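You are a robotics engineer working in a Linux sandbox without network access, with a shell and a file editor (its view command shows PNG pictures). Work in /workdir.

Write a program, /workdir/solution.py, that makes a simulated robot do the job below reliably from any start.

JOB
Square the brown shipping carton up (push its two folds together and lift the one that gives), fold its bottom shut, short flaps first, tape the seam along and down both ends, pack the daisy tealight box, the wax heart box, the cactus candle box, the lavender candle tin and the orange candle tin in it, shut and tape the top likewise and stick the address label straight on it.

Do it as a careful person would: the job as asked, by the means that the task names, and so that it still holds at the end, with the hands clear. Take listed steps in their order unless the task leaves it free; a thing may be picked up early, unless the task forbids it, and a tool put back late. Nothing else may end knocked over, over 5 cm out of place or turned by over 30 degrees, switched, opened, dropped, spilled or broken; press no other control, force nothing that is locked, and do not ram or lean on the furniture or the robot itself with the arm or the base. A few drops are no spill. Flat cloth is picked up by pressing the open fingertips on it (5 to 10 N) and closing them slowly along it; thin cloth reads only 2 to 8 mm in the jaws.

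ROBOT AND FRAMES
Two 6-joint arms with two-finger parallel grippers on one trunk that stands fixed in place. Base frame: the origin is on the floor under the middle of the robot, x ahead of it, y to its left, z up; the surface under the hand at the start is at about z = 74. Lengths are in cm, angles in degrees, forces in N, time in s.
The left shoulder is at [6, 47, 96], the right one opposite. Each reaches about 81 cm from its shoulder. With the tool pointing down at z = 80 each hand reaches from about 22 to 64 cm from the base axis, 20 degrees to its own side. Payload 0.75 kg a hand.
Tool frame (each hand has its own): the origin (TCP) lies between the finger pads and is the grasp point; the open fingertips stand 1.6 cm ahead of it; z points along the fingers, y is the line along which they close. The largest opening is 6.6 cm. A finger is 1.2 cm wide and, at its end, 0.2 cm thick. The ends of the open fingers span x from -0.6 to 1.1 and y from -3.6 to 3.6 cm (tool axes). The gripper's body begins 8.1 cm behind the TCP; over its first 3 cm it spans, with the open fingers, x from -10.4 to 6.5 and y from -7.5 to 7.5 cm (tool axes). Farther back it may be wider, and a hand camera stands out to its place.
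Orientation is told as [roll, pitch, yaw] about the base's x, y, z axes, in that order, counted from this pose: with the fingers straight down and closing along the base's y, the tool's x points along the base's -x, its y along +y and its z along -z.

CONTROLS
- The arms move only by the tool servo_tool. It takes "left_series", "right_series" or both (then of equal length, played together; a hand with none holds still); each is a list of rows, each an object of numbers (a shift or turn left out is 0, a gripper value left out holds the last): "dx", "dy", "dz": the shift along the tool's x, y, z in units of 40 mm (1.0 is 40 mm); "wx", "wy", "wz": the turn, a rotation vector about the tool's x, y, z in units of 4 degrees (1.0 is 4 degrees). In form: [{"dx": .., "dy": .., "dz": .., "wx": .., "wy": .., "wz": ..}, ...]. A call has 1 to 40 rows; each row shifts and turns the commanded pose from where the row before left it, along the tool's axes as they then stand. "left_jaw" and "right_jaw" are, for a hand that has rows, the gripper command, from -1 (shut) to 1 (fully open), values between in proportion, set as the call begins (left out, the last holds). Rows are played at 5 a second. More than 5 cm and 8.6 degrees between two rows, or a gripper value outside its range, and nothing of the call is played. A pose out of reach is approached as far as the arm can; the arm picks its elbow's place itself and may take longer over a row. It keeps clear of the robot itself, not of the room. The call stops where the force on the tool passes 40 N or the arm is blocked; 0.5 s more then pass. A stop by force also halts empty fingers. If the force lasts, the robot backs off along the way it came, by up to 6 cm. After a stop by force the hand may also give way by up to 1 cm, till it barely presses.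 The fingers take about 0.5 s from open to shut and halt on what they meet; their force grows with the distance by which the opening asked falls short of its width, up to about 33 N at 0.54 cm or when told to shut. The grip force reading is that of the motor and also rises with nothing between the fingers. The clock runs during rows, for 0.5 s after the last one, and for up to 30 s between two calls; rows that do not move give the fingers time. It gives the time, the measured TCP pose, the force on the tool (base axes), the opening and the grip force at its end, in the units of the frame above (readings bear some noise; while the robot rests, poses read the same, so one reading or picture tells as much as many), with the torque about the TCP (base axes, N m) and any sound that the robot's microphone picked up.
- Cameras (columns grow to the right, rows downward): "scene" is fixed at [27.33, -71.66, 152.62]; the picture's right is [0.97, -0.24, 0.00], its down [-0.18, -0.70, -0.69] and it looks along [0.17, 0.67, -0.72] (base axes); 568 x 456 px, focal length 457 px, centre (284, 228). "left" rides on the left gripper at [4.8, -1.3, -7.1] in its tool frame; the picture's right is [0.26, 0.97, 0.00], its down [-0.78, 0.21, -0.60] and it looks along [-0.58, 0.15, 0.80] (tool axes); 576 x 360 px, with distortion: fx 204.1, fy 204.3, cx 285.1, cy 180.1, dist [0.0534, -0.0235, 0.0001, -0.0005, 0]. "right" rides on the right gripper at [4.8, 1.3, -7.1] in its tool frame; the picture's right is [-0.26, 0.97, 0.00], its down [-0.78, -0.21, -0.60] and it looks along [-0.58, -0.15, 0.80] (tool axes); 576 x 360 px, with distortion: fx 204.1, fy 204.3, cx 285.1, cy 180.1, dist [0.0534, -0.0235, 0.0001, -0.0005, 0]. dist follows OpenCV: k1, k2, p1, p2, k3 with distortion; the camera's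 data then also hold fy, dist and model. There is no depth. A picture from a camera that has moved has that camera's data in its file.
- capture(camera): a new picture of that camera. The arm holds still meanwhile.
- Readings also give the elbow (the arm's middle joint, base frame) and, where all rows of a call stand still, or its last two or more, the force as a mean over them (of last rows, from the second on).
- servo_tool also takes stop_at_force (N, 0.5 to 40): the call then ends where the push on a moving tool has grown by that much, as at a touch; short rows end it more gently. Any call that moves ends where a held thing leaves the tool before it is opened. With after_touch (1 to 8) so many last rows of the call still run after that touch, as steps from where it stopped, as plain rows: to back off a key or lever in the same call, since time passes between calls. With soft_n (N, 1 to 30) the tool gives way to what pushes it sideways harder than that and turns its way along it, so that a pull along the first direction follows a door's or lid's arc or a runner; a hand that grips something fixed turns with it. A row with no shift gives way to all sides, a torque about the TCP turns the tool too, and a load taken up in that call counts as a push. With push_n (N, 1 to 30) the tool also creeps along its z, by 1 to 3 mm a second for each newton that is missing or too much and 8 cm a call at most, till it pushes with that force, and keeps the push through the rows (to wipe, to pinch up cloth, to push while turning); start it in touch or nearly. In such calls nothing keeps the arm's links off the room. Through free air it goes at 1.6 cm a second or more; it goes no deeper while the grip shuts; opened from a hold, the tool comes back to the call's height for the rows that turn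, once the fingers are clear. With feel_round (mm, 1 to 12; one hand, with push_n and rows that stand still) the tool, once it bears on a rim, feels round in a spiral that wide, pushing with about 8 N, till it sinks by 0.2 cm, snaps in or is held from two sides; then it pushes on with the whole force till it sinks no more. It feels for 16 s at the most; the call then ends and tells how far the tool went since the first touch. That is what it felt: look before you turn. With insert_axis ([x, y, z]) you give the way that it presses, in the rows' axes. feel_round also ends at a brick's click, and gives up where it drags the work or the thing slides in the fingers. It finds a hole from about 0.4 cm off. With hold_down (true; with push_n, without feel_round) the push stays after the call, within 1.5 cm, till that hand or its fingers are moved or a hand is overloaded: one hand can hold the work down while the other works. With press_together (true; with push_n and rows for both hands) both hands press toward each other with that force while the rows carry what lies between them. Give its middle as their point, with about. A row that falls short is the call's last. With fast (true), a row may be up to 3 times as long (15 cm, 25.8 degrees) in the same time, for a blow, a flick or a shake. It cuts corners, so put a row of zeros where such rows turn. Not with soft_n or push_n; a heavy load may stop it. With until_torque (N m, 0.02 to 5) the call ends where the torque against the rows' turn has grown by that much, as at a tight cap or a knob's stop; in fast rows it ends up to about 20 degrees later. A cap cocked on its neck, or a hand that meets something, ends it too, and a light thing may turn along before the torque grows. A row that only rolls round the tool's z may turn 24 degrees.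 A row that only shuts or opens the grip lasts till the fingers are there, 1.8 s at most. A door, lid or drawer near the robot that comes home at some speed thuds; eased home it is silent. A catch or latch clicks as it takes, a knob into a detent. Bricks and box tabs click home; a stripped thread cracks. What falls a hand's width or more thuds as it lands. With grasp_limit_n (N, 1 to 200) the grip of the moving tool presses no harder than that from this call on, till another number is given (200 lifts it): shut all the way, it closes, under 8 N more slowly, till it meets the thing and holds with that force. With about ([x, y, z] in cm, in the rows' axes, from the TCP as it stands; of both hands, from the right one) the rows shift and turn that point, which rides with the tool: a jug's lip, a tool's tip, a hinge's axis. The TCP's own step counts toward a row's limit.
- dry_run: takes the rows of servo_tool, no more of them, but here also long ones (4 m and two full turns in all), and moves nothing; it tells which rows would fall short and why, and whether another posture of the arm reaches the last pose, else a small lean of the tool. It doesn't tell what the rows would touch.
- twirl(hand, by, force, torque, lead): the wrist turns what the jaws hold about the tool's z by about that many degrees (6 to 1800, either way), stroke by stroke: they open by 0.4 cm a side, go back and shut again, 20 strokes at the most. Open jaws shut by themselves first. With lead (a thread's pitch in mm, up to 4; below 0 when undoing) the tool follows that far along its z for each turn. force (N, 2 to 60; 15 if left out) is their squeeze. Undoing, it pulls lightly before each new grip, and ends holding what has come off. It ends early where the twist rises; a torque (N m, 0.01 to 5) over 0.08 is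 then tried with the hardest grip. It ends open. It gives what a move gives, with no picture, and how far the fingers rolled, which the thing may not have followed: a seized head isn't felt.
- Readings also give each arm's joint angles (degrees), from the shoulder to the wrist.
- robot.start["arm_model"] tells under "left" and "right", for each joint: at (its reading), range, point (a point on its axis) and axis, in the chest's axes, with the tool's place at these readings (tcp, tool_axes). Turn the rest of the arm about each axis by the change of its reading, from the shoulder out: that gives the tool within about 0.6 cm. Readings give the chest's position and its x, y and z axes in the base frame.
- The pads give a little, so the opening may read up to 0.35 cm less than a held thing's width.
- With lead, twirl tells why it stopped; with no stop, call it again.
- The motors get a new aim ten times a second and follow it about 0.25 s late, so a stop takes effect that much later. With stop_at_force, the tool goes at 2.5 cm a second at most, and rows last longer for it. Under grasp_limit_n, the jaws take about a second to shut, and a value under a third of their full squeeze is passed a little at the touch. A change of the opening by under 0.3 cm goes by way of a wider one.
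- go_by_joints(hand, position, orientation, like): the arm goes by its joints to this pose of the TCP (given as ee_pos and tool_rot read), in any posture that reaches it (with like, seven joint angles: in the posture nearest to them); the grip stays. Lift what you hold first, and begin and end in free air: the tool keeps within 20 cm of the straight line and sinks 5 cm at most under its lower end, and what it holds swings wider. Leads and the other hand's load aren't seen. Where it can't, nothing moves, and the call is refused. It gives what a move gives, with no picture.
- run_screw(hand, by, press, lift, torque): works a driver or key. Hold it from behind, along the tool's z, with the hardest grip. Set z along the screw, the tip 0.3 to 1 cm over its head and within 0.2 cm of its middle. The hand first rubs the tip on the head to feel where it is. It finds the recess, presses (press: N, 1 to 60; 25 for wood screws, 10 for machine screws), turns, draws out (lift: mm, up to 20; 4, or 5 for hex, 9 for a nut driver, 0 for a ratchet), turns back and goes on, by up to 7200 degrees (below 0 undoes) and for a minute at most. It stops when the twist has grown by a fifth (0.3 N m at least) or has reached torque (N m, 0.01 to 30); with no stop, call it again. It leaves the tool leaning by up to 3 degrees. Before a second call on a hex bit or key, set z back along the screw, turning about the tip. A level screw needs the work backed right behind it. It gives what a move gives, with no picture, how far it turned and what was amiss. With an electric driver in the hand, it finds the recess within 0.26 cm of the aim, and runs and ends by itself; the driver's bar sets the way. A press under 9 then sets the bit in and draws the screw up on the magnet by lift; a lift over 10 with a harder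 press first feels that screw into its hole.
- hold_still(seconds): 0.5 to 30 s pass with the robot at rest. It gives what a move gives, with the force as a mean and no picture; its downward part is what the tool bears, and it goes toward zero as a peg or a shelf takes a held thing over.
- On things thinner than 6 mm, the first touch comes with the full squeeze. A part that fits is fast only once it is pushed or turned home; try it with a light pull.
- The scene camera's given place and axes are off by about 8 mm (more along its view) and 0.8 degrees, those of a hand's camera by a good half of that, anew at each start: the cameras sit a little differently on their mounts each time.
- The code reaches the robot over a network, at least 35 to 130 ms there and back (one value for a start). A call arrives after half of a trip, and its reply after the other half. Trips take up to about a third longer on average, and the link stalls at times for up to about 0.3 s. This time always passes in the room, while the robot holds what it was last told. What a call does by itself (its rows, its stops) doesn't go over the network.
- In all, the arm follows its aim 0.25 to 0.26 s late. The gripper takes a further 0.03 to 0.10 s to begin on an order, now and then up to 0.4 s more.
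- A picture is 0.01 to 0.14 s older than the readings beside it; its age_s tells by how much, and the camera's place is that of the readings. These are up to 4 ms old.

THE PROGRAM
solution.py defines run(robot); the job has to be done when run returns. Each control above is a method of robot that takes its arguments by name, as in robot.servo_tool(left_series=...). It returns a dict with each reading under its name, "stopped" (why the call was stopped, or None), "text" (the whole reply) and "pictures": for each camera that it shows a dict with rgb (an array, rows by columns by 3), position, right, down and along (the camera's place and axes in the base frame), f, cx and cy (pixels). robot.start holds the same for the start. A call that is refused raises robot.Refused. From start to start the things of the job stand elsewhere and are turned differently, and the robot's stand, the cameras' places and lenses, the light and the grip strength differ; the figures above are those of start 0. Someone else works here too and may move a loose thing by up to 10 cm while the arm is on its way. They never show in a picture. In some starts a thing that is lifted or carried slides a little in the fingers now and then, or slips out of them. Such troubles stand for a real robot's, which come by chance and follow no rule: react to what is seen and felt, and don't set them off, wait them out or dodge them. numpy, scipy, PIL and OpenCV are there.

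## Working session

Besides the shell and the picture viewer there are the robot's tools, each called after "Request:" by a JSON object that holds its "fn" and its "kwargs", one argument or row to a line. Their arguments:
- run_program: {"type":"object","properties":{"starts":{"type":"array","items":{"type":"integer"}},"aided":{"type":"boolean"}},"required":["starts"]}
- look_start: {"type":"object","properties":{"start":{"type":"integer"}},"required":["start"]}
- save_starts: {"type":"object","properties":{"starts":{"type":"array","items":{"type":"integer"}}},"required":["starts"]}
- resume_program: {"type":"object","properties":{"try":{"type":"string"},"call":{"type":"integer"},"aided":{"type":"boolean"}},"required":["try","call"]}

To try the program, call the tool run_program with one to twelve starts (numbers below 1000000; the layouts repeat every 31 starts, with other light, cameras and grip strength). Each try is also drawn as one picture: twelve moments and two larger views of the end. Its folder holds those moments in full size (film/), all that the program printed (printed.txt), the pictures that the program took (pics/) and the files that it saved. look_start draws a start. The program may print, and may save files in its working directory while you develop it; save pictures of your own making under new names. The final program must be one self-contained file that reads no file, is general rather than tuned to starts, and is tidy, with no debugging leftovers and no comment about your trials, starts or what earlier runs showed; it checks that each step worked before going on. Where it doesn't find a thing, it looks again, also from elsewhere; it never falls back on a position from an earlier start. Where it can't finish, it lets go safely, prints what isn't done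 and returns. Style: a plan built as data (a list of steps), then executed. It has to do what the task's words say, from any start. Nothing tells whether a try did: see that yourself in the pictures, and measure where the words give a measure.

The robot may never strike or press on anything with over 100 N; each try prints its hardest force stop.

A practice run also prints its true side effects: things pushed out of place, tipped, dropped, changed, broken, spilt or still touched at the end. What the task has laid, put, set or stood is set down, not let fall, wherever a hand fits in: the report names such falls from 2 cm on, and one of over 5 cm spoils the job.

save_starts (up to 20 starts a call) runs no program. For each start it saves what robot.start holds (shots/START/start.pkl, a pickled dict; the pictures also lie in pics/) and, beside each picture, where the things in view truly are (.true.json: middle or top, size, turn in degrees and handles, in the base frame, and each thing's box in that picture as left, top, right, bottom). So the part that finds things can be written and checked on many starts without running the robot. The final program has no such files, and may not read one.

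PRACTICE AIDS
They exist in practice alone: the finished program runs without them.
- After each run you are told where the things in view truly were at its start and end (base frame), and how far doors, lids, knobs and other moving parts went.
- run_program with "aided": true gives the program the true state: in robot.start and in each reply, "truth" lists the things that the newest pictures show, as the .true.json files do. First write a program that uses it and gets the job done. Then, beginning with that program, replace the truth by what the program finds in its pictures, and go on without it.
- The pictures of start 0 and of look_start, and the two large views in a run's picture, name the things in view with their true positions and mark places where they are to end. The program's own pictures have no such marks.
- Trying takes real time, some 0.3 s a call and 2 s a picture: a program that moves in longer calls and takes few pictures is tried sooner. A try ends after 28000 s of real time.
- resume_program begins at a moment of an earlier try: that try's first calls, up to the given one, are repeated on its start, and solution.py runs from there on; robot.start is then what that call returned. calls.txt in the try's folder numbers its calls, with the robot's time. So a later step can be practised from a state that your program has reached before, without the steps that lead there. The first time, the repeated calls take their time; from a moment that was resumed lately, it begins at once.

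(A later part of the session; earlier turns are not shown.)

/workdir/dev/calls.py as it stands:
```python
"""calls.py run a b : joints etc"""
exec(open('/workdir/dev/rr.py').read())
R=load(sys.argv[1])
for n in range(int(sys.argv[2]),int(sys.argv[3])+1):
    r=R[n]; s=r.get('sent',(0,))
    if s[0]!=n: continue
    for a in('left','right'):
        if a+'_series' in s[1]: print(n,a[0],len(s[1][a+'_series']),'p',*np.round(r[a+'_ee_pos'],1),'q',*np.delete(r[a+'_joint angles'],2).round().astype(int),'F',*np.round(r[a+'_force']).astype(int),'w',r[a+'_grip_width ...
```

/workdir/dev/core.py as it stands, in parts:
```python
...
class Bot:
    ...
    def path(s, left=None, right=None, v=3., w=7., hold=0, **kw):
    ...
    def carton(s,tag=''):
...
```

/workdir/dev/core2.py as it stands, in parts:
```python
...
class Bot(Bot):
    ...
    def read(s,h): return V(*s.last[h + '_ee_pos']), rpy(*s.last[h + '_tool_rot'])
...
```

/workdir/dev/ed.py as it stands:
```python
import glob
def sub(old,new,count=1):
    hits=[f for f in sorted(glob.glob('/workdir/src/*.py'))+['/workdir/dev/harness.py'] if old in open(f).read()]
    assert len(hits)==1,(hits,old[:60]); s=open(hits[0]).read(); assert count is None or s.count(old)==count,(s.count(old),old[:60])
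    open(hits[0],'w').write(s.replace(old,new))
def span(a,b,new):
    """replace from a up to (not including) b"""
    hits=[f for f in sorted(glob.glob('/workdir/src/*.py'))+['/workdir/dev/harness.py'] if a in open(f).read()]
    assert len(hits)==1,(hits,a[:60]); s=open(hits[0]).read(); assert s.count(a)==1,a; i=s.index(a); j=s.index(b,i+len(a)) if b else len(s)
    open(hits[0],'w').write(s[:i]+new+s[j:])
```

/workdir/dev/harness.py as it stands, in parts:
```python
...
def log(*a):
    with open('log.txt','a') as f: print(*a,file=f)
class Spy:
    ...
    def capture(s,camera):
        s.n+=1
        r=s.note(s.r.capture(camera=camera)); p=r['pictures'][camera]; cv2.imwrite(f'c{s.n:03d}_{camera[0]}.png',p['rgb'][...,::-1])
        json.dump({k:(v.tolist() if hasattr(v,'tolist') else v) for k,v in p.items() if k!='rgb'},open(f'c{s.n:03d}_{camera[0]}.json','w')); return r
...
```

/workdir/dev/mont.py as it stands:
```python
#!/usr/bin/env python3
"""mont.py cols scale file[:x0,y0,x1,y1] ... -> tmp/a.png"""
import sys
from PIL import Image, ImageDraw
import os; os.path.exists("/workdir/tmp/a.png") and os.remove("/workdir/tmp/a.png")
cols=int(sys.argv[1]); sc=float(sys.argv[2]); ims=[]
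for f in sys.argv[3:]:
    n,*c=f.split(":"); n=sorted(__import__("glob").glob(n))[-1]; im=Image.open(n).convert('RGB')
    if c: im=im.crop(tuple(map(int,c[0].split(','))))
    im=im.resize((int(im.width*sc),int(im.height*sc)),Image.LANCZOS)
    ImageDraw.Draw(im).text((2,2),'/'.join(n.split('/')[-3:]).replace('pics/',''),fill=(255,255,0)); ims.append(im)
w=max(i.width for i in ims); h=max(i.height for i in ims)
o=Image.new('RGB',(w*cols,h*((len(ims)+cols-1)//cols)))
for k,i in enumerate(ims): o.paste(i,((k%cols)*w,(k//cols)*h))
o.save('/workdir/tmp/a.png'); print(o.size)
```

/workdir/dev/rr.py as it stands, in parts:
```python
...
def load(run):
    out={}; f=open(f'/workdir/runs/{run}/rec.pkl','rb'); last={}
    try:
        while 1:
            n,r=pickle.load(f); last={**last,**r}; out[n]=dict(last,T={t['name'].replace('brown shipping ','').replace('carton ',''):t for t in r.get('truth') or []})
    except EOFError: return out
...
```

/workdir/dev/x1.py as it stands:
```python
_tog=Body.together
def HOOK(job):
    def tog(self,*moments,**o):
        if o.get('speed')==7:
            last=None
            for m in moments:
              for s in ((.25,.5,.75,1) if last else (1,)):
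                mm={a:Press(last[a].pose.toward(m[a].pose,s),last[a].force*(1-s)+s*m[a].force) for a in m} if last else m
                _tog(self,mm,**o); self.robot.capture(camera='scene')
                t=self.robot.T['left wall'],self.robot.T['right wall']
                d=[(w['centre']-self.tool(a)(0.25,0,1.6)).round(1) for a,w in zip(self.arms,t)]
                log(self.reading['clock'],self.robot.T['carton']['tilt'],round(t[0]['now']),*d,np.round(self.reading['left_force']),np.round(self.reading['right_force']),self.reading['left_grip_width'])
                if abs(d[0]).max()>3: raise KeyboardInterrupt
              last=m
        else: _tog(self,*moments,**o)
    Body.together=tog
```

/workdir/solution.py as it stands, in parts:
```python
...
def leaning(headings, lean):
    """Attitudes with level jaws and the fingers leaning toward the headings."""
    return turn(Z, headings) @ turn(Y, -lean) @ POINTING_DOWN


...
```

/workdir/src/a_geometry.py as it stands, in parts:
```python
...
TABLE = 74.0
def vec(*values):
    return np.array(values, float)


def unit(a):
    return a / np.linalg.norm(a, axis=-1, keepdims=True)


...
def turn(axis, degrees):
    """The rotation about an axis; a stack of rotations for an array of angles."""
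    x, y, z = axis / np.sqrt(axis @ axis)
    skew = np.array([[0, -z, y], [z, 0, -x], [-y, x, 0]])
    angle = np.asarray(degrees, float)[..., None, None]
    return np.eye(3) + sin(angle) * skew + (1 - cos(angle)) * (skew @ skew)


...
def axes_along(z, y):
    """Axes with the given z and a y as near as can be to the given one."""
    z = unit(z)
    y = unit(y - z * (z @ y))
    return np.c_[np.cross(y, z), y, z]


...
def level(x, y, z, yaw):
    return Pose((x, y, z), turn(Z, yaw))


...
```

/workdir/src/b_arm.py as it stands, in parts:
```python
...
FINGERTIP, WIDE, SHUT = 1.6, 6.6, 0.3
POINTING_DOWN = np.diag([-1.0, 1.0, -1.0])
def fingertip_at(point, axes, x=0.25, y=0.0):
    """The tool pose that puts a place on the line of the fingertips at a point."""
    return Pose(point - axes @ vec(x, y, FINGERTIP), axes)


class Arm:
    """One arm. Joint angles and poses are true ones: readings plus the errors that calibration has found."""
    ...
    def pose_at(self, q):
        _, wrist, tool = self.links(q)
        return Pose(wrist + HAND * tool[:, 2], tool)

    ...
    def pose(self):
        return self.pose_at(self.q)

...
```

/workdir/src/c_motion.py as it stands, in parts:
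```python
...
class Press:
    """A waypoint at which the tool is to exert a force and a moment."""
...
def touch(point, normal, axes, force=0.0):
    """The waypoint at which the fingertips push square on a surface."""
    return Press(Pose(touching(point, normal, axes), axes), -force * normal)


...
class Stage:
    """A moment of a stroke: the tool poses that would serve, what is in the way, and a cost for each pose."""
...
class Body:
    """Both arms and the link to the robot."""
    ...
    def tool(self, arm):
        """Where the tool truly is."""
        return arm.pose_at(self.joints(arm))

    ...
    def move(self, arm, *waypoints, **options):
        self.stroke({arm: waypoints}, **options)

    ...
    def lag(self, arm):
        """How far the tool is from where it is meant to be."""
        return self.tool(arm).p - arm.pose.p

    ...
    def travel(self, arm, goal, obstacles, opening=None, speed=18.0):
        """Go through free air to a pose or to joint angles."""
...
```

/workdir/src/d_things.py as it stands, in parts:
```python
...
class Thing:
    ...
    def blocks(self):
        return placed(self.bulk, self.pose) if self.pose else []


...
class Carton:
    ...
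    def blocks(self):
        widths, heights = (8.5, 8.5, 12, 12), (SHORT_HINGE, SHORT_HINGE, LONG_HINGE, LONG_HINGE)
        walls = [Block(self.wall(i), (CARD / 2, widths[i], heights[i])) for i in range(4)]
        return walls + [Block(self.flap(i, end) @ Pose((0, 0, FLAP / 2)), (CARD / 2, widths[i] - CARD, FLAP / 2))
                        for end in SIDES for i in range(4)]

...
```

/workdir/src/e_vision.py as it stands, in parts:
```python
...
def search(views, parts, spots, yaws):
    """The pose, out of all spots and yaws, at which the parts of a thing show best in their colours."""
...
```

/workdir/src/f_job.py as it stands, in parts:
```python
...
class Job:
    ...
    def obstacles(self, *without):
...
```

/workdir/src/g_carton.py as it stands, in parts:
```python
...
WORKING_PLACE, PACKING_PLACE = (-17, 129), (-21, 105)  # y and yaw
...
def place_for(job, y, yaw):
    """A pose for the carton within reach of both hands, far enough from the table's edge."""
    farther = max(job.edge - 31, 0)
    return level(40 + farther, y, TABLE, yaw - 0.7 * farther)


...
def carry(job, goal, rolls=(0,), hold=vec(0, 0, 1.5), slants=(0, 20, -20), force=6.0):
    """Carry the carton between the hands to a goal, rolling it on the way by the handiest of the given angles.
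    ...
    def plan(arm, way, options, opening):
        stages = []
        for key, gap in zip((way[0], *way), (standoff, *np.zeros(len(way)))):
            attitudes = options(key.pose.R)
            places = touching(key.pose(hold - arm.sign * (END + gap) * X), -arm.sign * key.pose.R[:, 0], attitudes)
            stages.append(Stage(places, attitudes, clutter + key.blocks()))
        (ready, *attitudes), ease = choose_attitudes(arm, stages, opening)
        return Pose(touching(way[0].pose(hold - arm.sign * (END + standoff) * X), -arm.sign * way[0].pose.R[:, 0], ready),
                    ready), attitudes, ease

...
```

```bash
cd /workdir && python3 - <<'E'
exec(open('/workdir/dev/ed.py').read())
sub("stages.append(Stage(places, attitudes, clutter + key.blocks()))","""aslant = 1 - arm.sign * attitudes[..., 2] @ key.pose.R[:, 0]
            stages.append(Stage(places, attitudes, clutter + key.blocks(), 3 * aslant * (arm is left)))""")
E
sed -i 's/((.25,.5,.75,1) if last/((.5,1) if last/; s/self.reading\[.left_grip_width.\])/round(self.tool(self.left).R[:,2]@unit(mm[self.left].force),2))/' dev/x1.py; dev/b x1.py UNTIL=6 STOP_ON_TROUBLE=1 "RESUME='067_start2',71"
```

```text
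(no output)
```

Request:
{"fn": "resume_program", "kwargs": {
  "try": "067_start2",
  "call": 71,
  "aided": true
}}

```text
start 2: the program ran to its end; ended at 312 s after 110 calls; force stops 0; side effects: none; picture: runs/070_start2/film.png
truly, at the start (base frame, cm): brown shipping carton middle [37.9, -17.0, 74.2], turned -66.0 degrees; daisy tealight box middle [39.5, 12.3, 75.2], turned -99.0 degrees; brown shipping carton inside top [33.9, -18.8, 82.8], turned -66.0 degrees; wax heart box middle [29.9, 15.2, 75.3], turned -34.0 degrees; cactus candle box middle [29.3, 6.4, 76.0], turned -87.0 degrees; lavender candle tin middle [47.9, 6.3, 75.9], turned -117.0 degrees; orange candle tin middle [47.6, 17.8, 75.9], turned -172.0 degrees; address label middle [59.6, 8.3, 81.5], turned -102.0 degrees; brown shipping carton left wall middle [36.5, -13.8, 74.9], turned to 2.0 degrees (shut 90.0, open 0.0); brown shipping carton left bottom flap middle [28.3, -17.5, 74.9], turned to 0.0 degrees (shut 90.0, open 0.0); brown shipping carton front bottom flap middle [29.4, -20.9, 74.2], turned to 0.0 degrees (shut 90.0, open 0.0); brown shipping carton back wall middle [44.9, -32.5, 75.2], turned to 178.0 degrees (shut 90.0, open 0.0); brown shipping carton back bottom flap middle [36.4, -36.3, 75.2], turned to 0.0 degrees (shut 90.0, open 0.0); brown shipping carton left top flap middle [44.7, -10.1, 74.9], turned to 0.0 degrees (shut 90.0, open 0.0); brown shipping carton front top flap middle [46.5, -13.1, 74.2], turned to 0.0 degrees (shut 90.0, open 0.0); brown shipping carton right wall middle [46.4, -35.7, 74.5], turned to 2.0 degrees (shut 90.0, open 0.0)
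truly, at the end (base frame, cm): brown shipping carton middle [40.6, -16.3, 87.6], turned -9.0 degrees; daisy tealight box middle [39.5, 12.3, 75.2], turned -99.0 degrees; wax heart box middle [29.9, 15.2, 75.3], turned -34.0 degrees; cactus candle box middle [29.5, 6.3, 76.0], turned -87.0 degrees; lavender candle tin middle [47.9, 6.3, 75.9], turned -117.0 degrees; orange candle tin middle [47.6, 17.8, 75.9], turned -172.0 degrees; address label middle [59.6, 8.3, 81.5], turned -102.0 degrees; brown shipping carton left bottom flap middle [33.5, -7.2, 96.6], turned to 0.0 degrees (shut 90.0, open 0.0); brown shipping carton front bottom flap middle [40.6, -16.3, 97.0], turned to 0.2 degrees (shut 90.0, open 0.0); brown shipping carton left wall middle [33.5, -7.2, 87.6], turned to 63.8 degrees (shut 90.0, open 0.0); brown shipping carton right bottom flap middle [57.5, -11.2, 96.6], turned to -0.0 degrees (shut 90.0, open 0.0); brown shipping carton back bottom flap middle [50.4, -2.1, 97.0], turned to 0.0 degrees (shut 90.0, open 0.0); brown shipping carton left top flap middle [33.5, -7.2, 78.7], turned to 0.0 degrees (shut 90.0, open 0.0); brown shipping carton right wall middle [57.5, -11.2, 87.6], turned to 63.8 degrees (shut 90.0, open 0.0); brown shipping carton back wall middle [50.4, -2.1, 87.6], turned to 116.2 degrees (shut 90.0, open 0.0); brown shipping carton front top flap middle [40.6, -16.3, 78.3], turned to 0.5 degrees (shut 90.0, open 0.0)
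truly, parts that move: brown shipping carton left wall turns from 90 (shut) to 0 (open) degrees: 2 at the start, 2 to 89.3 on the way, 63.8 at the end; brown shipping carton left bottom flap turns from 90 (shut) to 0 (open) degrees: 0 at the start, 0 to 0 on the way, 0 at the end; brown shipping carton front bottom flap turns from 90 (shut) to 0 (open) degrees: 0 at the start, 0 to 0.3 on the way, 0.2 at the end; brown shipping carton back wall turns from 90 (shut) to 0 (open) degrees: 178 at the start, 90.7 to 178 on the way, 116.2 at the end; brown shipping carton back bottom flap turns from 90 (shut) to 0 (open) degrees: 0 at the start, 0 to 0 on the way, 0 at the end; brown shipping carton left top flap turns from 90 (shut) to 0 (open) degrees: 0 at the start, 0 to 0 on the way, 0 at the end; brown shipping carton front top flap turns from 90 (shut) to 0 (open) degrees: 0 at the start, 0 to 0.5 on the way, 0.5 at the end; brown shipping carton right wall turns from 90 (shut) to 0 (open) degrees: 2 at the start, 2 to 89.3 on the way, 63.8 at the end
```

```bash
cd /workdir && dev/lg | head -44
```

```text
#### runs/070_start2
 carry [40 -17] [1.1, 1.5, 1.3, 1.5, 0.4] 1.2
 carton 0 [37.7 -16.3] 113 3 [0 0 0 0] 0.07 0.93
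#79 held d=[0.1 -0 0] dyaw=0 tilt 0 lW 89 rW 89 B:0,0,0,0 T:0,0,?,0 lag [-0 -0.1 0.3] [-0.2 0.1 -0.2]
202.6 1 89 [0 -0 -0.2] [-0 0.6 0.2] [1 -4 -7] [10 -7 -8] 0.88
203.7 6 89 [-0.1 -0 -0.3] [-0 0.7 0.3] [-0 1 3] [0 -6 -7] 0.9
204.8 12 88 [-0.1 0 -0.3] [0 0.7 0.2] [-2 5 3] [1 -6 -7] 0.91
205.9 19 89 [-0.1 -0.1 -0.4] [0 0.7 0.1] [-6 16 4] [1 -5 -6] 0.92
207.0 25 88 [-0.2 -0.2 -0.3] [-0 0.7 0.1] [-6 16 4] [3 -6 -6] 0.93
208.2 32 88 [-0.3 -0.1 -0.5] [-0.1 0.6 0.1] [-6 16 4] [-1 -6 -4] 0.93
209.3 39 88 [-0.3 -0.2 -0.5] [0.1 0.7 0] [-6 15 3] [-6 -5 2] 0.94
210.3 45 87 [-0.4 -0.2 -0.5] [0.1 0.7 0] [-5 7 -8] [-6 -6 2] 0.95
211.4 51 88 [-0.5 -0.3 -0.4] [-0.1 0.7 0] [-3 8 -8] [-7 -6 2] 0.95
212.5 58 88 [-0.6 -0.3 -0.6] [-0 0.7 -0] [-5 14 0] [-8 -6 1] 0.96
213.6 64 88 [-0.6 -0.4 -0.5] [-0.1 0.7 -0.1] [-6 17 4] [-8 -7 0] 0.96
214.9 71 88 [-0.6 -0.4 -0.4] [-0.1 0.7 -0.2] [-6 14 4] [-9 -6 0] 0.97
216.0 77 88 [-0.7 -0.5 -0.5] [-0 0.7 -0.2] [-6 15 4] [-10 -6 1] 0.97
217.1 83 88 [-0.7 -0.4 -0.4] [-0.1 0.6 -0.3] [-6 16 4] [-10 -6 2] 0.98
218.2 90 88 [-0.7 -0.6 -0.3] [-0.1 0.7 -0.2] [-6 15 5] [-11 -6 1] 0.98
219.1 90 87 [-0.8 -0.5 -0.4] [-0.2 0.6 -0.3] [-7 17 5] [8 -6 3] 0.98
220.0 90 87 [-0.8 -0.6 -0.4] [-0.2 0.7 -0.1] [-9 18 7] [10 -8 7] 0.98
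#114 down d=[0.2 0.5 0] dyaw=3 tilt 90 lW 87 rW 87 B:0,0,0,0 T:0,0,0,? lag [-0.1 -0.2 0.4] [-0.2 -0 0.2]
 carton 0 [39.6 -17.3] 133 4 [-3 1 -1 1] 0.06 0.93
 carry [40 -17] [1.5, 0.9, 1.5] 1.5
 carton 0 [39.4 -17.2] 132 3 [-0 -1 -1 -3] 0.07 0.94
#129 held d=[-0.3 -0.5 0.2] dyaw=2 tilt 90 lW 87 rW 87 B:0,0,0,0 T:0,0,0,0 lag [0.1 -0.1 0.2] [-0.1 0 0.3]
253.6 90 81 [-0.1 -0 -1.5] [2.3 3.3 -1.9] [-5 2 -9] [5 -5 -6] 0.99
254.5 90 72 [-0.1 0.1 -1.8] [4.9 5.6 -2.1] [1 -12 -8] [17 3 -2] 0.99
255.4 90 71 [-0.1 0 -1.9] [5.3 5.9 -2] [0 -11 -9] [18 3 -2] 0.99
256.4 90 71 [-0 0 -2] [5.6 6 -2] [1 -12 -10] [17 3 -3] 0.98
257.3 90 71 [-0.2 -0 -2.3] [5.8 5.9 -2.1] [1 -10 -8] [17 3 -2] 0.98
258.1 90 71 [-0.2 -0 -2.2] [5.8 6.1 -1.9] [1 -5 -1] [-2 -1 -3] 0.98
259.0 90 71 [-0.3 -0.2 -2] [5.9 6 -1.9] [-0 0 5] [4 -1 1] 0.98
#144 down d=[0.5 -4.3 0] dyaw=20 tilt 90 lW 71 rW 71 B:0,0,0,0 T:0,0,0,0 lag [0.5 0.1 0.5] [-0.7 0.9 0.4]
 carton 0 [43.1 -13.9] 150 17 [-1 -0 1 1] 0.06 0.86
 carry [40 -17] [-1.3, -5.1, 1.0] 1.5
 carton 0 [42.8 -13.8] 150 19 [-2 -0 1 -0] 0.06 0.88
#158 held d=[-1.6 -4.8 0] dyaw=20 tilt 90 lW 65 rW 65 B:0,0,0,0 T:0,0,0,0 lag [0.8 0.2 0.1] [-0.9 0.9 0.3]
291.3 90 64 [0.2 0.4 -1.9] [4.5 8.2 -2.2] [-0 -3 -9] [1 -1 -6] 0.98
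292.4 90 64 [0.1 -0 -2.4] [5.8 9.8 -2.1] [4 -11 -8] [18 5 -1] 0.99
293.4 90 64 [0.3 -0.1 -2.5] [7.2 11.4 -2] [3 -11 -8] [16 3 -1] 1.0
294.5 90 64 [0.5 -0 -2.5] [8.8 13 -2] [3 -13 -7] [15 3 -3] 0.99
295.6 90 64 [0.6 -0 -2.6] [10.2 14.7 -2] [4 -9 -6] [13 2 -3] 0.98
296.5 90 64 [0.7 0.1 -2.6] [10.3 14.6 -1.8] [0 -2 -0] [7 1 -1] 0.98
```

```bash
cd /workdir && python3 dev/mont.py 4 0.85 runs/070_start2/c129_s.png runs/070_start2/c131_s.png runs/070_start2/c133_s.png runs/070_start2/c158_s.png; python3 dev/calls.py 070_start2 128 132;  python3 dev/calls.py 070_start2 157 157
```

```text
(1928, 387)
128 l 8 p 29.5 -6.9 89.0 q 78 39 104 -135 54 137 F -8 11 5 w 0.28
128 r 8 p 49.0 -27.6 90.2 q 11 41 67 33 95 52 F 9 -5 -5 w 6.58
130 l 1 p 29.7 -6.8 89.3 q 78 38 104 -134 53 136 F -5 2 -9 w 0.36
130 r 1 p 48.8 -27.6 90.5 q 11 41 67 33 96 52 F 5 -5 -6 w 6.58
132 l 1 p 30.0 -6.6 89.6 q 77 38 104 -134 53 137 F 1 -12 -8 w 0.36
132 r 1 p 48.5 -26.8 90.7 q 12 40 67 34 95 52 F 17 3 -2 w 6.58
157 l 9 p 31.4 -6.1 89.0 q 75 39 104 -136 53 139 F -3 8 4 w 0.34
157 r 9 p 53.4 -20.2 90.7 q 17 49 49 35 92 -144 F 21 6 -2 w 6.58
```

View /workdir/tmp/a.png

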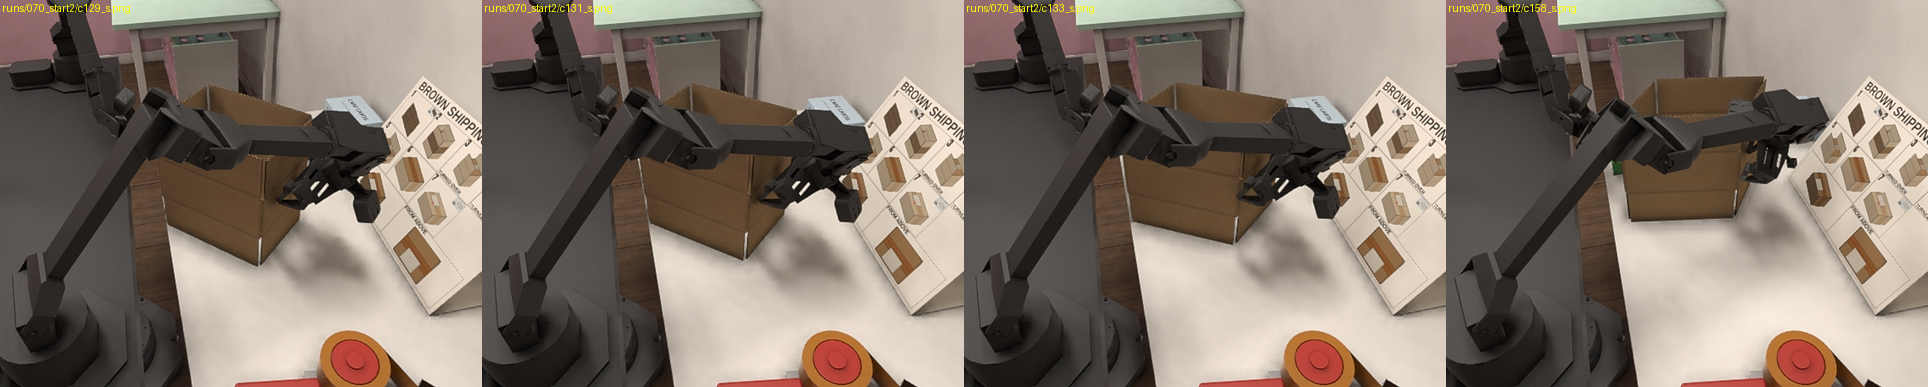

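```bash
cd /workdir && cat > dev/x2.py <<'E'
_tog=Body.together
def HOOK(job):
    def tog(self,*moments,**o):
        _tog(self,*moments,**o)
        if o.get('speed')==2.5:
            m=moments[-1]; r=m[self.right]; tip=r.pose(0.25,0,1.6)
            for a in (-5,-10,-15,-20,-25,-30,-20,-10,0,10,20,0):
                R=turn(Z,a)@r.pose.R
                _tog(self,{self.left:m[self.left],self.right:Press(fingertip_at(tip,R),r.force)}); self.robot.capture(camera='scene')
                t=self.robot.T['left wall'],self.robot.T['right wall']
                d=[((w['centre']-self.tool(a)(0.25,0,1.6))@job.carton.pose.R).round(1) for a,w in zip(self.arms,t)]
                log(a,round(t[0]['now']),*d,np.round(self.reading['right_force']))
                if abs(np.array(d)).max()>5: break
            raise KeyboardInterrupt
    Body.together=tog
    carry(job,place_for(job,*WORKING_PLACE))
E
dev/b x2.py UNTIL=6 STOP_ON_TROUBLE=1 "RESUME='067_start18',83"
```

```text
(no output)
```

Request:
{"fn": "resume_program", "kwargs": {
  "try": "067_start18",
  "call": 83,
  "aided": true
}}

```text
start 18: the program ran to its end; ended at 220 s after 8 calls; force stops 0; side effects: parcel right is still touched; parcel left is still touched; picture: runs/071_start18/film.png
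truly, at the start (base frame, cm): brown shipping carton middle [39.7, -12.4, 74.2], turned -82.0 degrees; daisy tealight box middle [39.8, 20.1, 75.2], turned -25.0 degrees; brown shipping carton inside top [35.3, -13.1, 82.8], turned -82.0 degrees; wax heart box middle [28.7, 15.2, 75.3], turned -85.0 degrees; cactus candle box middle [30.0, 6.1, 76.0], turned -100.0 degrees; lavender candle tin middle [43.9, 6.1, 75.9], turned 92.0 degrees; orange candle tin middle [54.2, 25.0, 75.9], turned -9.0 degrees; address label middle [53.0, 10.6, 81.5], turned -80.0 degrees; brown shipping carton left bottom flap middle [30.3, -10.3, 74.9], turned to 0.0 degrees (shut 90.0, open 0.0); brown shipping carton front bottom flap middle [30.5, -13.8, 74.2], turned to 0.0 degrees (shut 90.0, open 0.0); brown shipping carton left wall middle [39.2, -9.0, 74.9], turned to 2.0 degrees (shut 90.0, open 0.0); brown shipping carton back bottom flap middle [33.0, -30.6, 75.2], turned to 0.0 degrees (shut 90.0, open 0.0); brown shipping carton back wall middle [42.2, -29.3, 75.2], turned to 178.0 degrees (shut 90.0, open 0.0); brown shipping carton left top flap middle [48.1, -7.7, 74.9], turned to 0.0 degrees (shut 90.0, open 0.0); label feeder middle [55.6, 11.0, 77.7], turned -80.0 degrees; brown shipping carton front top flap middle [49.0, -11.1, 74.2], turned to 0.0 degrees (shut 90.0, open 0.0)
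truly, at the end (base frame, cm): brown shipping carton middle [35.3, -19.7, 87.7], turned -41.0 degrees; daisy tealight box middle [39.8, 20.1, 75.2], turned -25.0 degrees; wax heart box middle [28.7, 15.2, 75.3], turned -85.0 degrees; cactus candle box middle [30.0, 6.1, 76.0], turned -100.0 degrees; lavender candle tin middle [43.9, 6.1, 75.9], turned 92.0 degrees; orange candle tin middle [54.2, 25.0, 75.9], turned -9.0 degrees; address label middle [53.0, 10.6, 81.5], turned -80.0 degrees; brown shipping carton left wall middle [33.3, -6.9, 87.7], turned to 74.0 degrees (shut 90.0, open 0.0); brown shipping carton right wall middle [51.7, -22.9, 87.6], turned to 74.0 degrees (shut 90.0, open 0.0); brown shipping carton left bottom flap middle [33.3, -7.0, 96.7], turned to 0.0 degrees (shut 90.0, open 0.0); brown shipping carton right bottom flap middle [51.7, -22.9, 96.6], turned to -0.0 degrees (shut 90.0, open 0.0); brown shipping carton left top flap middle [33.3, -6.9, 78.7], turned to 0.0 degrees (shut 90.0, open 0.0); brown shipping carton right top flap middle [51.7, -22.8, 78.7], turned to -0.0 degrees (shut 90.0, open 0.0); brown shipping carton front bottom flap middle [35.3, -19.8, 97.1], turned to 0.2 degrees (shut 90.0, open 0.0); brown shipping carton back wall middle [49.7, -10.1, 87.7], turned to 106.0 degrees (shut 90.0, open 0.0); brown shipping carton front top flap middle [35.3, -19.7, 78.3], turned to 0.4 degrees (shut 90.0, open 0.0)
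truly, parts that move: brown shipping carton left bottom flap turns from 90 (shut) to 0 (open) degrees: 0 at the start, 0 to 0 on the way, 0 at the end; brown shipping carton front bottom flap turns from 90 (shut) to 0 (open) degrees: 0 at the start, 0 to 0.2 on the way, 0.2 at the end; brown shipping carton left wall turns from 90 (shut) to 0 (open) degrees: 2 at the start, 2 to 135 on the way, 74 at the end; brown shipping carton back bottom flap turns from 90 (shut) to 0 (open) degrees: 0 at the start, 0 to 0 on the way, 0 at the end; brown shipping carton back wall turns from 90 (shut) to 0 (open) degrees: 178 at the start, 45 to 178 on the way, 106 at the end; brown shipping carton left top flap turns from 90 (shut) to 0 (open) degrees: 0 at the start, 0 to 0 on the way, 0 at the end; brown shipping carton front top flap turns from 90 (shut) to 0 (open) degrees: 0 at the start, 0 to 0.4 on the way, 0.4 at the end; brown shipping carton back top flap turns from 90 (shut) to 0 (open) degrees: 0 at the start, 0 to 0.2 on the way, 0.2 at the end
```

```bash
cd /workdir && dev/lg | head -44
```

```text
#### runs/071_start18
 carry [40 -17] [1.5, 1.0, 1.5] 1.5
 carton 0 [40.1 -16.7] 128 0 [-0 -0 1 0] 0.05 0.96
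-5 75 [-0.1 -0.9 -1.2] [0.5 -5.1 -1.8] [17 0 -1]
wall 15 cpu 3
```

```bash
cd /workdir && grep "== mark" runs/067_start18/log.txt | head -4; cat > dev/x2.py <<'E'
def HOOK(job):
    b,L,Rr=job.body,job.left,job.right; P=level(*job.carton.pose.p[:2],TABLE+1,job.carton.pose.yaw)
    b.travel(L,touch(P(14,0,3),Z,POINTING_DOWN).pose,job.obstacles(),WIDE)
    b.move(L,touch(P(14,0,0),Z,POINTING_DOWN),touch(P(14,0,0),Z,POINTING_DOWN,16))
    s=P(-12,0,0); t=unit(np.cross(Z,s-Rr.shoulder)); rad=np.cross(t,Z)
    for name,base,leans in (('x',axes_along(-Z,t),(-55,-45,-35,-20,0,15,25)),('x-',axes_along(-Z,-t)@turn(Z,25),()),('y',axes_along(-Z,rad),(-50,-35,-20,-8,0))):
        for i,lean in enumerate(leans):
            A=turn(t,lean)@base
            try:
                b.travel(Rr,touch(s+2*Z,Z,A).pose,job.obstacles(),WIDE if name=='x' else SHUT)
                b.move(Rr,touch(s,Z,A),touch(s,Z,A,8)); o=[]
                for d in (2,-2):
                    b.move(Rr,touch(s+d*t,Z,A,8),speed=3); o+=[round(vec(*b.reading['right_force'])@t,1),round(b.lag(Rr)@t,1),b.reading['right_force'][2]]
                b.move(Rr,touch(s,Z,A,8),touch(s+2*Z,Z,A)); log(name,lean,*o)
            except Trouble as e: log(name,lean,e)
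    raise KeyboardInterrupt
E
n=$(grep "next 3:" runs/067_start18/log.txt | head -1 | cut -d' ' -f3); echo $n; dev/b x2.py "RESUME='067_start18',$n"
```

```text
== mark 34 t=86.2 cpu=5 next 1: find the things on the table
== mark 43 t=100.9 cpu=6 next 2: make room for the carton
== mark 43 t=100.9 cpu=7 next 3: lay the flat carton within reach
== mark 48 t=109.2 cpu=7 next 4: square the carton up
43
```

Request:
{"fn": "resume_program", "kwargs": {
  "try": "067_start18",
  "call": 43,
  "aided": true
}}

```text
start 18: the program ran to its end; ended at 101 s after 0 calls; force stops 0; side effects: none; picture: runs/072_start18/film.png
truly, at the start (base frame, cm): brown shipping carton middle [39.7, -12.4, 74.2], turned -82.0 degrees; daisy tealight box middle [39.8, 20.1, 75.2], turned -25.0 degrees; brown shipping carton inside top [35.3, -13.1, 82.8], turned -82.0 degrees; wax heart box middle [28.7, 15.2, 75.3], turned -85.0 degrees; cactus candle box middle [30.0, 6.1, 76.0], turned -100.0 degrees; lavender candle tin middle [43.9, 6.1, 75.9], turned 92.0 degrees; orange candle tin middle [54.2, 25.0, 75.9], turned -9.0 degrees; address label middle [53.0, 10.6, 81.5], turned -80.0 degrees; brown shipping carton left bottom flap middle [30.3, -10.3, 74.9], turned to 0.0 degrees (shut 90.0, open 0.0); brown shipping carton front bottom flap middle [30.5, -13.8, 74.2], turned to 0.0 degrees (shut 90.0, open 0.0); brown shipping carton left wall middle [39.2, -9.0, 74.9], turned to 2.0 degrees (shut 90.0, open 0.0); brown shipping carton back bottom flap middle [33.0, -30.6, 75.2], turned to 0.0 degrees (shut 90.0, open 0.0); brown shipping carton back wall middle [42.2, -29.3, 75.2], turned to 178.0 degrees (shut 90.0, open 0.0); brown shipping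 carton left top flap middle [48.1, -7.7, 74.9], turned to 0.0 degrees (shut 90.0, open 0.0); label feeder middle [55.6, 11.0, 77.7], turned -80.0 degrees; brown shipping carton front top flap middle [49.0, -11.1, 74.2], turned to 0.0 degrees (shut 90.0, open 0.0)
truly, at the end (base frame, cm): brown shipping carton middle [39.7, -12.4, 74.2], turned -82.0 degrees; daisy tealight box middle [39.8, 20.1, 75.2], turned -25.0 degrees; wax heart box middle [28.7, 15.2, 75.3], turned -85.0 degrees; cactus candle box middle [30.0, 6.1, 76.0], turned -100.0 degrees; lavender candle tin middle [43.9, 6.1, 75.9], turned 92.0 degrees; orange candle tin middle [54.2, 25.0, 75.9], turned -9.0 degrees; address label middle [53.0, 10.6, 81.5], turned -80.0 degrees; label feeder middle [55.6, 11.0, 77.7], turned -80.0 degrees; brown shipping carton left top flap middle [48.1, -7.7, 74.9], turned to 0.0 degrees (shut 90.0, open 0.0); brown shipping carton left wall middle [39.2, -9.0, 74.9], turned to 2.0 degrees (shut 90.0, open 0.0); brown shipping carton front top flap middle [49.0, -11.1, 74.2], turned to 0.0 degrees (shut 90.0, open 0.0); care cards box middle [77.8, 14.0, 77.0], turned -92.0 degrees; red tape gun middle [41.3, -59.7, 76.9], turned -2.0 degrees; brown shipping carton left bottom flap middle [30.3, -10.3, 74.9], turned to 0.0 degrees (shut 90.0, open 0.0); brown shipping carton back wall middle [42.2, -29.3, 75.2], turned to 178.0 degrees (shut 90.0, open 0.0); brown shipping carton front bottom flap middle [30.5, -13.8, 74.2], turned to 0.0 degrees (shut 90.0, open 0.0)
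truly, parts that move: brown shipping carton left bottom flap turns from 90 (shut) to 0 (open) degrees: 0 at the start, 0 to 0 on the way, 0 at the end; brown shipping carton front bottom flap turns from 90 (shut) to 0 (open) degrees: 0 at the start, 0 to 0 on the way, 0 at the end; brown shipping carton left wall turns from 90 (shut) to 0 (open) degrees: 2 at the start, 2 to 2 on the way, 2 at the end; brown shipping carton back bottom flap turns from 90 (shut) to 0 (open) degrees: 0 at the start, 0 to 0 on the way, 0 at the end; brown shipping carton back wall turns from 90 (shut) to 0 (open) degrees: 178 at the start, 178 to 178 on the way, 178 at the end; brown shipping carton left top flap turns from 90 (shut) to 0 (open) degrees: 0 at the start, 0 to 0 on the way, 0 at the end; brown shipping carton front top flap turns from 90 (shut) to 0 (open) degrees: 0 at the start, 0 to 0 on the way, 0 at the end; brown shipping carton back top flap turns from 90 (shut) to 0 (open) degrees: 0 at the start, 0 to 0 on the way, 0 at the end
```

```bash
cd /workdir && dev/lg | head -44
```

```text
#### runs/072_start18
ABORT Trouble('the left arm does not reach [38.7 -7.5 79.6] (joints [59 76 11 -0 93 59])') [('run', 'if HOOK: HOOK(job)'), ('HOOK', 'b.travel(L,touch(P(14,0,3),Z,POINTING_DOWN).pose,job.obstacles(),WI
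wall 0 cpu 1
```

```bash
cd /workdir && sed -i 's/Z,POINTING_DOWN/Z,leaning(-60,30)/g' dev/x2.py; dev/b x2.py "RESUME='067_start18',43"
```

```text
(no output)
```

Request:
{"fn": "resume_program", "kwargs": {
  "try": "067_start18",
  "call": 43,
  "aided": true
}}

```text
start 18: the program ran to its end; ended at 179 s after 37 calls; force stops 0; side effects: parcel left is still touched; picture: runs/073_start18/film.png
truly, at the start (base frame, cm): brown shipping carton middle [39.7, -12.4, 74.2], turned -82.0 degrees; daisy tealight box middle [39.8, 20.1, 75.2], turned -25.0 degrees; brown shipping carton inside top [35.3, -13.1, 82.8], turned -82.0 degrees; wax heart box middle [28.7, 15.2, 75.3], turned -85.0 degrees; cactus candle box middle [30.0, 6.1, 76.0], turned -100.0 degrees; lavender candle tin middle [43.9, 6.1, 75.9], turned 92.0 degrees; orange candle tin middle [54.2, 25.0, 75.9], turned -9.0 degrees; address label middle [53.0, 10.6, 81.5], turned -80.0 degrees; brown shipping carton left bottom flap middle [30.3, -10.3, 74.9], turned to 0.0 degrees (shut 90.0, open 0.0); brown shipping carton front bottom flap middle [30.5, -13.8, 74.2], turned to 0.0 degrees (shut 90.0, open 0.0); brown shipping carton left wall middle [39.2, -9.0, 74.9], turned to 2.0 degrees (shut 90.0, open 0.0); brown shipping carton back bottom flap middle [33.0, -30.6, 75.2], turned to 0.0 degrees (shut 90.0, open 0.0); brown shipping carton back wall middle [42.2, -29.3, 75.2], turned to 178.0 degrees (shut 90.0, open 0.0); brown shipping carton left top flap middle [48.1, -7.7, 74.9], turned to 0.0 degrees (shut 90.0, open 0.0); label feeder middle [55.6, 11.0, 77.7], turned -80.0 degrees; brown shipping carton front top flap middle [49.0, -11.1, 74.2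], turned to 0.0 degrees (shut 90.0, open 0.0)
truly, at the end (base frame, cm): brown shipping carton middle [39.6, -12.5, 74.2], turned -80.0 degrees; daisy tealight box middle [39.8, 20.1, 75.2], turned -25.0 degrees; wax heart box middle [28.7, 15.2, 75.3], turned -85.0 degrees; cactus candle box middle [30.0, 6.1, 76.0], turned -100.0 degrees; lavender candle tin middle [43.9, 6.1, 75.9], turned 92.0 degrees; orange candle tin middle [54.2, 25.0, 75.9], turned -9.0 degrees; address label middle [53.0, 10.6, 81.5], turned -80.0 degrees; brown shipping carton left wall middle [39.0, -9.0, 74.8], turned to 2.0 degrees (shut 90.0, open 0.0); brown shipping carton back wall middle [42.6, -29.2, 75.2], turned to 178.0 degrees (shut 90.0, open 0.0); brown shipping carton left bottom flap middle [30.2, -10.6, 74.8], turned to 0.0 degrees (shut 90.0, open 0.0); brown shipping carton left top flap middle [47.9, -7.5, 74.8], turned to 0.0 degrees (shut 90.0, open 0.0); brown shipping carton back bottom flap middle [33.3, -30.9, 75.2], turned to 0.0 degrees (shut 90.0, open 0.0); brown shipping carton back top flap middle [51.8, -27.6, 75.2], turned to 0.0 degrees (shut 90.0, open 0.0); brown shipping carton front bottom flap middle [30.4, -14.1, 74.2], turned to 0.1 degrees (shut 90.0, open 0.0); brown shipping carton front top flap middle [48.9, -10.9, 74.2], turned to 0.1 degrees (shut 90.0, open 0.0); label feeder middle [55.6, 11.0, 77.7], turned -80.0 degrees
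truly, parts that move: brown shipping carton left bottom flap turns from 90 (shut) to 0 (open) degrees: 0 at the start, 0 to 0 on the way, 0 at the end; brown shipping carton front bottom flap turns from 90 (shut) to 0 (open) degrees: 0 at the start, 0 to 0.1 on the way, 0.1 at the end; brown shipping carton left wall turns from 90 (shut) to 0 (open) degrees: 2 at the start, 2 to 2 on the way, 2 at the end; brown shipping carton back bottom flap turns from 90 (shut) to 0 (open) degrees: 0 at the start, 0 to 0 on the way, 0 at the end; brown shipping carton back wall turns from 90 (shut) to 0 (open) degrees: 178 at the start, 178 to 178 on the way, 178 at the end; brown shipping carton left top flap turns from 90 (shut) to 0 (open) degrees: 0 at the start, 0 to 0 on the way, 0 at the end; brown shipping carton front top flap turns from 90 (shut) to 0 (open) degrees: 0 at the start, 0 to 0.1 on the way, 0.1 at the end; brown shipping carton back top flap turns from 90 (shut) to 0 (open) degrees: 0 at the start, 0 to 0 on the way, 0 at the end
```

```bash
cd /workdir && dev/lg | head -44
```

```text
#### runs/073_start18
x -55 the right arm does not reach [41.1 -33.7 78.6] (joints [21 27 148 180 50 -180])
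x -45 the right arm does not reach [41.2 -33.6 78.7] (joints [21 21 144 -180 30 180])
x -35 the right arm does not reach [41.5 -33.5 78.8] (joints [21 18 138 -180 11 180])
x -20 -18.4 -1.9 27.9 18.6 2.0 25.9
x 0 -17.5 -1.8 25.1 17.5 1.9 26.3
x 15 -15.3 -1.9 26.3 16.5 2.0 22.7
x 25 -12.2 -1.8 25.0 16.6 2.0 26.0
y -50 the right arm does not reach [41.1 -33.9 78.2] (joints [20 25 146 179 41 -90])
y -35 the right arm does not reach [41.4 -33.8 78.4] (joints [21 19 138 179 12 -89])
y -20 -15.1 -1.7 23.8 13.8 1.4 20.6
y -8 -19.2 -2.1 25.2 16.3 1.8 27.0
y 0 -17.2 -1.9 22.7 16.8 1.9 22.2
wall 56 cpu 3
```

```bash
cd /workdir && cat > tmp/q.py <<'E'
exec(open('/workdir/dev/rr.py').read())
import re
for d in sorted(glob.glob('/workdir/runs/0[567]*')):
    run=d.split('/')[-1]
    if not os.path.exists(d+'/log.txt'): continue
    L=open(d+'/log.txt').read(); ev=re.findall(r'#(\d+) (held|down|!!TROUBLE)(.*)',L)
    if not any(e[1]=='held' for e in ev): continue
    R=load(run)
    for e,f in zip(ev,ev[1:]):
        if e[1]!='held' or not re.search(r'B:[-0?]+,[-0?]+,[-01?]+',e[2]): continue
        o=[]
        for n in (int(e[0]),int(f[0])):
            r=R[n]; P=[Arm(s).pose_at(np.delete(r[s+'_joint angles'],2)) for s in('left','right')]
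            nrm=unit(P[1](0.25,0,1.6)-P[0](0.25,0,1.6)); o.append((-nrm@P[1].R).round(2))
        print(run,e[0],*o,re.findall(r'tilt \d+|lW \d+',e[2]+f[2]))
E
python3 tmp/q.py; python3 dev/calls.py 071_start18 88 91
```

```text
050_start0 74 [-0.25 -0.03  0.97] [0.22 0.   0.97] ['tilt 0', 'lW 90', 'tilt 90', 'lW 91']
052_start0 74 [-0.23 -0.04  0.97] [ 0.23 -0.01  0.97] ['tilt 0', 'lW 90', 'tilt 90', 'lW 91']
052_start22 76 [-0.2  -0.02  0.98] [ 0.38 -0.02  0.92] ['tilt 0', 'lW 91', 'tilt 90', 'lW 90']
063_start18 104 [-0.18  0.01  0.98] [ 0.42 -0.03  0.91] ['tilt 0', 'lW 90', 'tilt 90', 'lW 93']
063_start21 133 [-0.24 -0.02  0.97] [0.23 0.02 0.97] ['tilt 0', 'lW 90', 'tilt 90', 'lW 90']
063_start22 90 [-0.21 -0.03  0.98] [ 0.4  -0.01  0.92] ['tilt 0', 'lW 90', 'tilt 90', 'lW 89']
063_start23 89 [-0.06  0.02  1.  ] [ 0.4  -0.09  0.91] ['tilt 0', 'lW 91', 'tilt 90', 'lW 90']
063_start29 89 [-0.09 -0.04  1.  ] [ 0.21 -0.14  0.97] ['tilt 0', 'lW 91', 'tilt 90', 'lW 92']
063_start9 164 [-0.22 -0.01  0.98] [0.47 0.07 0.88] ['tilt 0', 'lW 88', 'tilt 90', 'lW 61']
063_start9 180 [ 0.77 -0.02  0.64] [ 0.8  -0.02  0.6 ] ['tilt 90', 'lW 68', 'tilt 90', 'lW 65']
067_start1 76 [0.71 0.02 0.7 ] [0.77 0.12 0.63] ['tilt 0', 'lW 90', 'tilt 0', 'lW 83']
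067_start1 108 [ 0.76 -0.03  0.65] [0.77 0.06 0.64] ['tilt 0', 'lW 89', 'lW 82']
067_start18 74 [-0.07  0.01  1.  ] [ 0.36 -0.06  0.93] ['tilt 0', 'lW 90', 'tilt 90', 'lW 91']
067_start2 78 [0.48 0.02 0.87] [0.51 0.08 0.86] ['tilt 0', 'lW 89', 'tilt 8', 'lW 64']
067_start23 87 [0.83 0.02 0.56] [ 0.61 -0.05  0.79] ['lW 90', 'lW 108']
068_start2 78 [0.49 0.02 0.87] [0.5  0.1  0.86] ['tilt 0', 'lW 89', 'tilt 0', 'lW 46']
070_start2 79 [0.51 0.02 0.86] [0.5  0.03 0.87] ['tilt 0', 'lW 89', 'tilt 90', 'lW 87']
070_start2 129 [0.75 0.03 0.66] [0.74 0.06 0.67] ['tilt 90', 'lW 87', 'tilt 90', 'lW 71']
070_start2 158 [-0.83 -0.06  0.55] [-0.73 -0.07  0.68] ['tilt 90', 'lW 65', 'tilt 90', 'lW 64']
89 l 7 p 29.6 -7.4 89.5 q 76 39 105 -142 55 137 F -8 18 4 w 0.35
89 r 7 p 49.2 -27.5 89.9 q 11 39 71 33 90 59 F 20 -5 -2 w 6.57
90 l 1 p 29.7 -7.5 89.6 q 76 39 104 -142 55 137 F -5 11 4 w 0.38
90 r 1 p 48.8 -27.2 89.9 q 11 37 74 35 87 61 F 17 0 -1 w 6.56
```

```bash
cd /workdir && cat > dev/x2.py <<'E'
def HOOK(job):
    b,L,Rr=job.body,job.left,job.right; P=level(*job.carton.pose.p[:2],TABLE+1,job.carton.pose.yaw)
    for arm,other,s,h,HA,tests in ((Rr,L,P(-15,6,0),P(4,0,0),leaning(-60,35),(('x',25),('x',32),('x',40),('x',48),('y',30),('y',45))),
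                              (L,Rr,P(12,0,0),P(-5,0,0),leaning(40,0),(('x',-30),('x',-42),('x',-55),('y',-30),('y',-42),('d',-45),('e',-45)))):
        b.travel(other,touch(h+3*Z,Z,HA).pose,job.obstacles(),WIDE)
        b.move(other,touch(h,Z,HA),touch(h,Z,HA,18))
        t=unit(np.cross(Z,s-arm.shoulder)); rad=np.cross(t,Z)
        for name,lean in tests:
            A=turn(t,lean)@axes_along(-Z,dict(x=t,y=rad,d=t+rad,e=t-rad)[name])
            try:
                b.travel(arm,touch(s+2*Z,Z,A).pose,job.obstacles(),WIDE if name=='x' else SHUT)
                b.move(arm,touch(s,Z,A),touch(s,Z,A,7)); o=[]
                for d in (1.2,-1.2):
                    b.move(arm,touch(s+d*t,Z,A,7),speed=3); o+=[round(vec(*b.reading[arm.name+'_force'])@t,1),round(b.lag(arm)@t,1),round(b.lag(arm)[2],1)]
                b.move(arm,touch(s,Z,A,7),touch(s+2*Z,Z,A)); log(name,lean,-A[2],*o)
            except Trouble as e: log(name,lean,e)
        b.move(other,touch(h+3*Z,Z,HA))
    raise KeyboardInterrupt
E
dev/b x2.py "RESUME='067_start18',43"
```

```text
(no output)
```

Request:
{"fn": "resume_program", "kwargs": {
  "try": "067_start18",
  "call": 43,
  "aided": true
}}

```text
start 18: the program ran to its end; ended at 101 s after 0 calls; force stops 0; side effects: none; picture: runs/074_start18/film.png
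truly, at the start (base frame, cm): brown shipping carton middle [39.7, -12.4, 74.2], turned -82.0 degrees; daisy tealight box middle [39.8, 20.1, 75.2], turned -25.0 degrees; brown shipping carton inside top [35.3, -13.1, 82.8], turned -82.0 degrees; wax heart box middle [28.7, 15.2, 75.3], turned -85.0 degrees; cactus candle box middle [30.0, 6.1, 76.0], turned -100.0 degrees; lavender candle tin middle [43.9, 6.1, 75.9], turned 92.0 degrees; orange candle tin middle [54.2, 25.0, 75.9], turned -9.0 degrees; address label middle [53.0, 10.6, 81.5], turned -80.0 degrees; brown shipping carton left bottom flap middle [30.3, -10.3, 74.9], turned to 0.0 degrees (shut 90.0, open 0.0); brown shipping carton front bottom flap middle [30.5, -13.8, 74.2], turned to 0.0 degrees (shut 90.0, open 0.0); brown shipping carton left wall middle [39.2, -9.0, 74.9], turned to 2.0 degrees (shut 90.0, open 0.0); brown shipping carton back bottom flap middle [33.0, -30.6, 75.2], turned to 0.0 degrees (shut 90.0, open 0.0); brown shipping carton back wall middle [42.2, -29.3, 75.2], turned to 178.0 degrees (shut 90.0, open 0.0); brown shipping carton left top flap middle [48.1, -7.7, 74.9], turned to 0.0 degrees (shut 90.0, open 0.0); label feeder middle [55.6, 11.0, 77.7], turned -80.0 degrees; brown shipping carton front top flap middle [49.0, -11.1, 74.2], turned to 0.0 degrees (shut 90.0, open 0.0)
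truly, at the end (base frame, cm): brown shipping carton middle [39.7, -12.4, 74.2], turned -82.0 degrees; daisy tealight box middle [39.8, 20.1, 75.2], turned -25.0 degrees; wax heart box middle [28.7, 15.2, 75.3], turned -85.0 degrees; cactus candle box middle [30.0, 6.1, 76.0], turned -100.0 degrees; lavender candle tin middle [43.9, 6.1, 75.9], turned 92.0 degrees; orange candle tin middle [54.2, 25.0, 75.9], turned -9.0 degrees; address label middle [53.0, 10.6, 81.5], turned -80.0 degrees; label feeder middle [55.6, 11.0, 77.7], turned -80.0 degrees; brown shipping carton left top flap middle [48.1, -7.7, 74.9], turned to 0.0 degrees (shut 90.0, open 0.0); brown shipping carton left wall middle [39.2, -9.0, 74.9], turned to 2.0 degrees (shut 90.0, open 0.0); brown shipping carton front top flap middle [49.0, -11.1, 74.2], turned to 0.0 degrees (shut 90.0, open 0.0); care cards box middle [77.8, 14.0, 77.0], turned -92.0 degrees; red tape gun middle [41.3, -59.7, 76.9], turned -2.0 degrees; brown shipping carton left bottom flap middle [30.3, -10.3, 74.9], turned to 0.0 degrees (shut 90.0, open 0.0); brown shipping carton back wall middle [42.2, -29.3, 75.2], turned to 178.0 degrees (shut 90.0, open 0.0); brown shipping carton front bottom flap middle [30.5, -13.8, 74.2], turned to 0.0 degrees (shut 90.0, open 0.0)
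truly, parts that move: brown shipping carton left bottom flap turns from 90 (shut) to 0 (open) degrees: 0 at the start, 0 to 0 on the way, 0 at the end; brown shipping carton front bottom flap turns from 90 (shut) to 0 (open) degrees: 0 at the start, 0 to 0 on the way, 0 at the end; brown shipping carton left wall turns from 90 (shut) to 0 (open) degrees: 2 at the start, 2 to 2 on the way, 2 at the end; brown shipping carton back bottom flap turns from 90 (shut) to 0 (open) degrees: 0 at the start, 0 to 0 on the way, 0 at the end; brown shipping carton back wall turns from 90 (shut) to 0 (open) degrees: 178 at the start, 178 to 178 on the way, 178 at the end; brown shipping carton left top flap turns from 90 (shut) to 0 (open) degrees: 0 at the start, 0 to 0 on the way, 0 at the end; brown shipping carton front top flap turns from 90 (shut) to 0 (open) degrees: 0 at the start, 0 to 0 on the way, 0 at the end
```

```bash
cd /workdir && dev/lg | head -44
```

```text
#### runs/074_start18
ABORT Trouble('the left arm does not reach [39.5 -16.8 79.8] (joints [63 76 16 -2 53 3])') [('run', 'if HOOK: HOOK(job)'), ('HOOK', 'b.travel(other,touch(h+3*Z,Z,HA).pose,job.obstacles(),WIDE)'), ('tr
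wall 0 cpu 1
```

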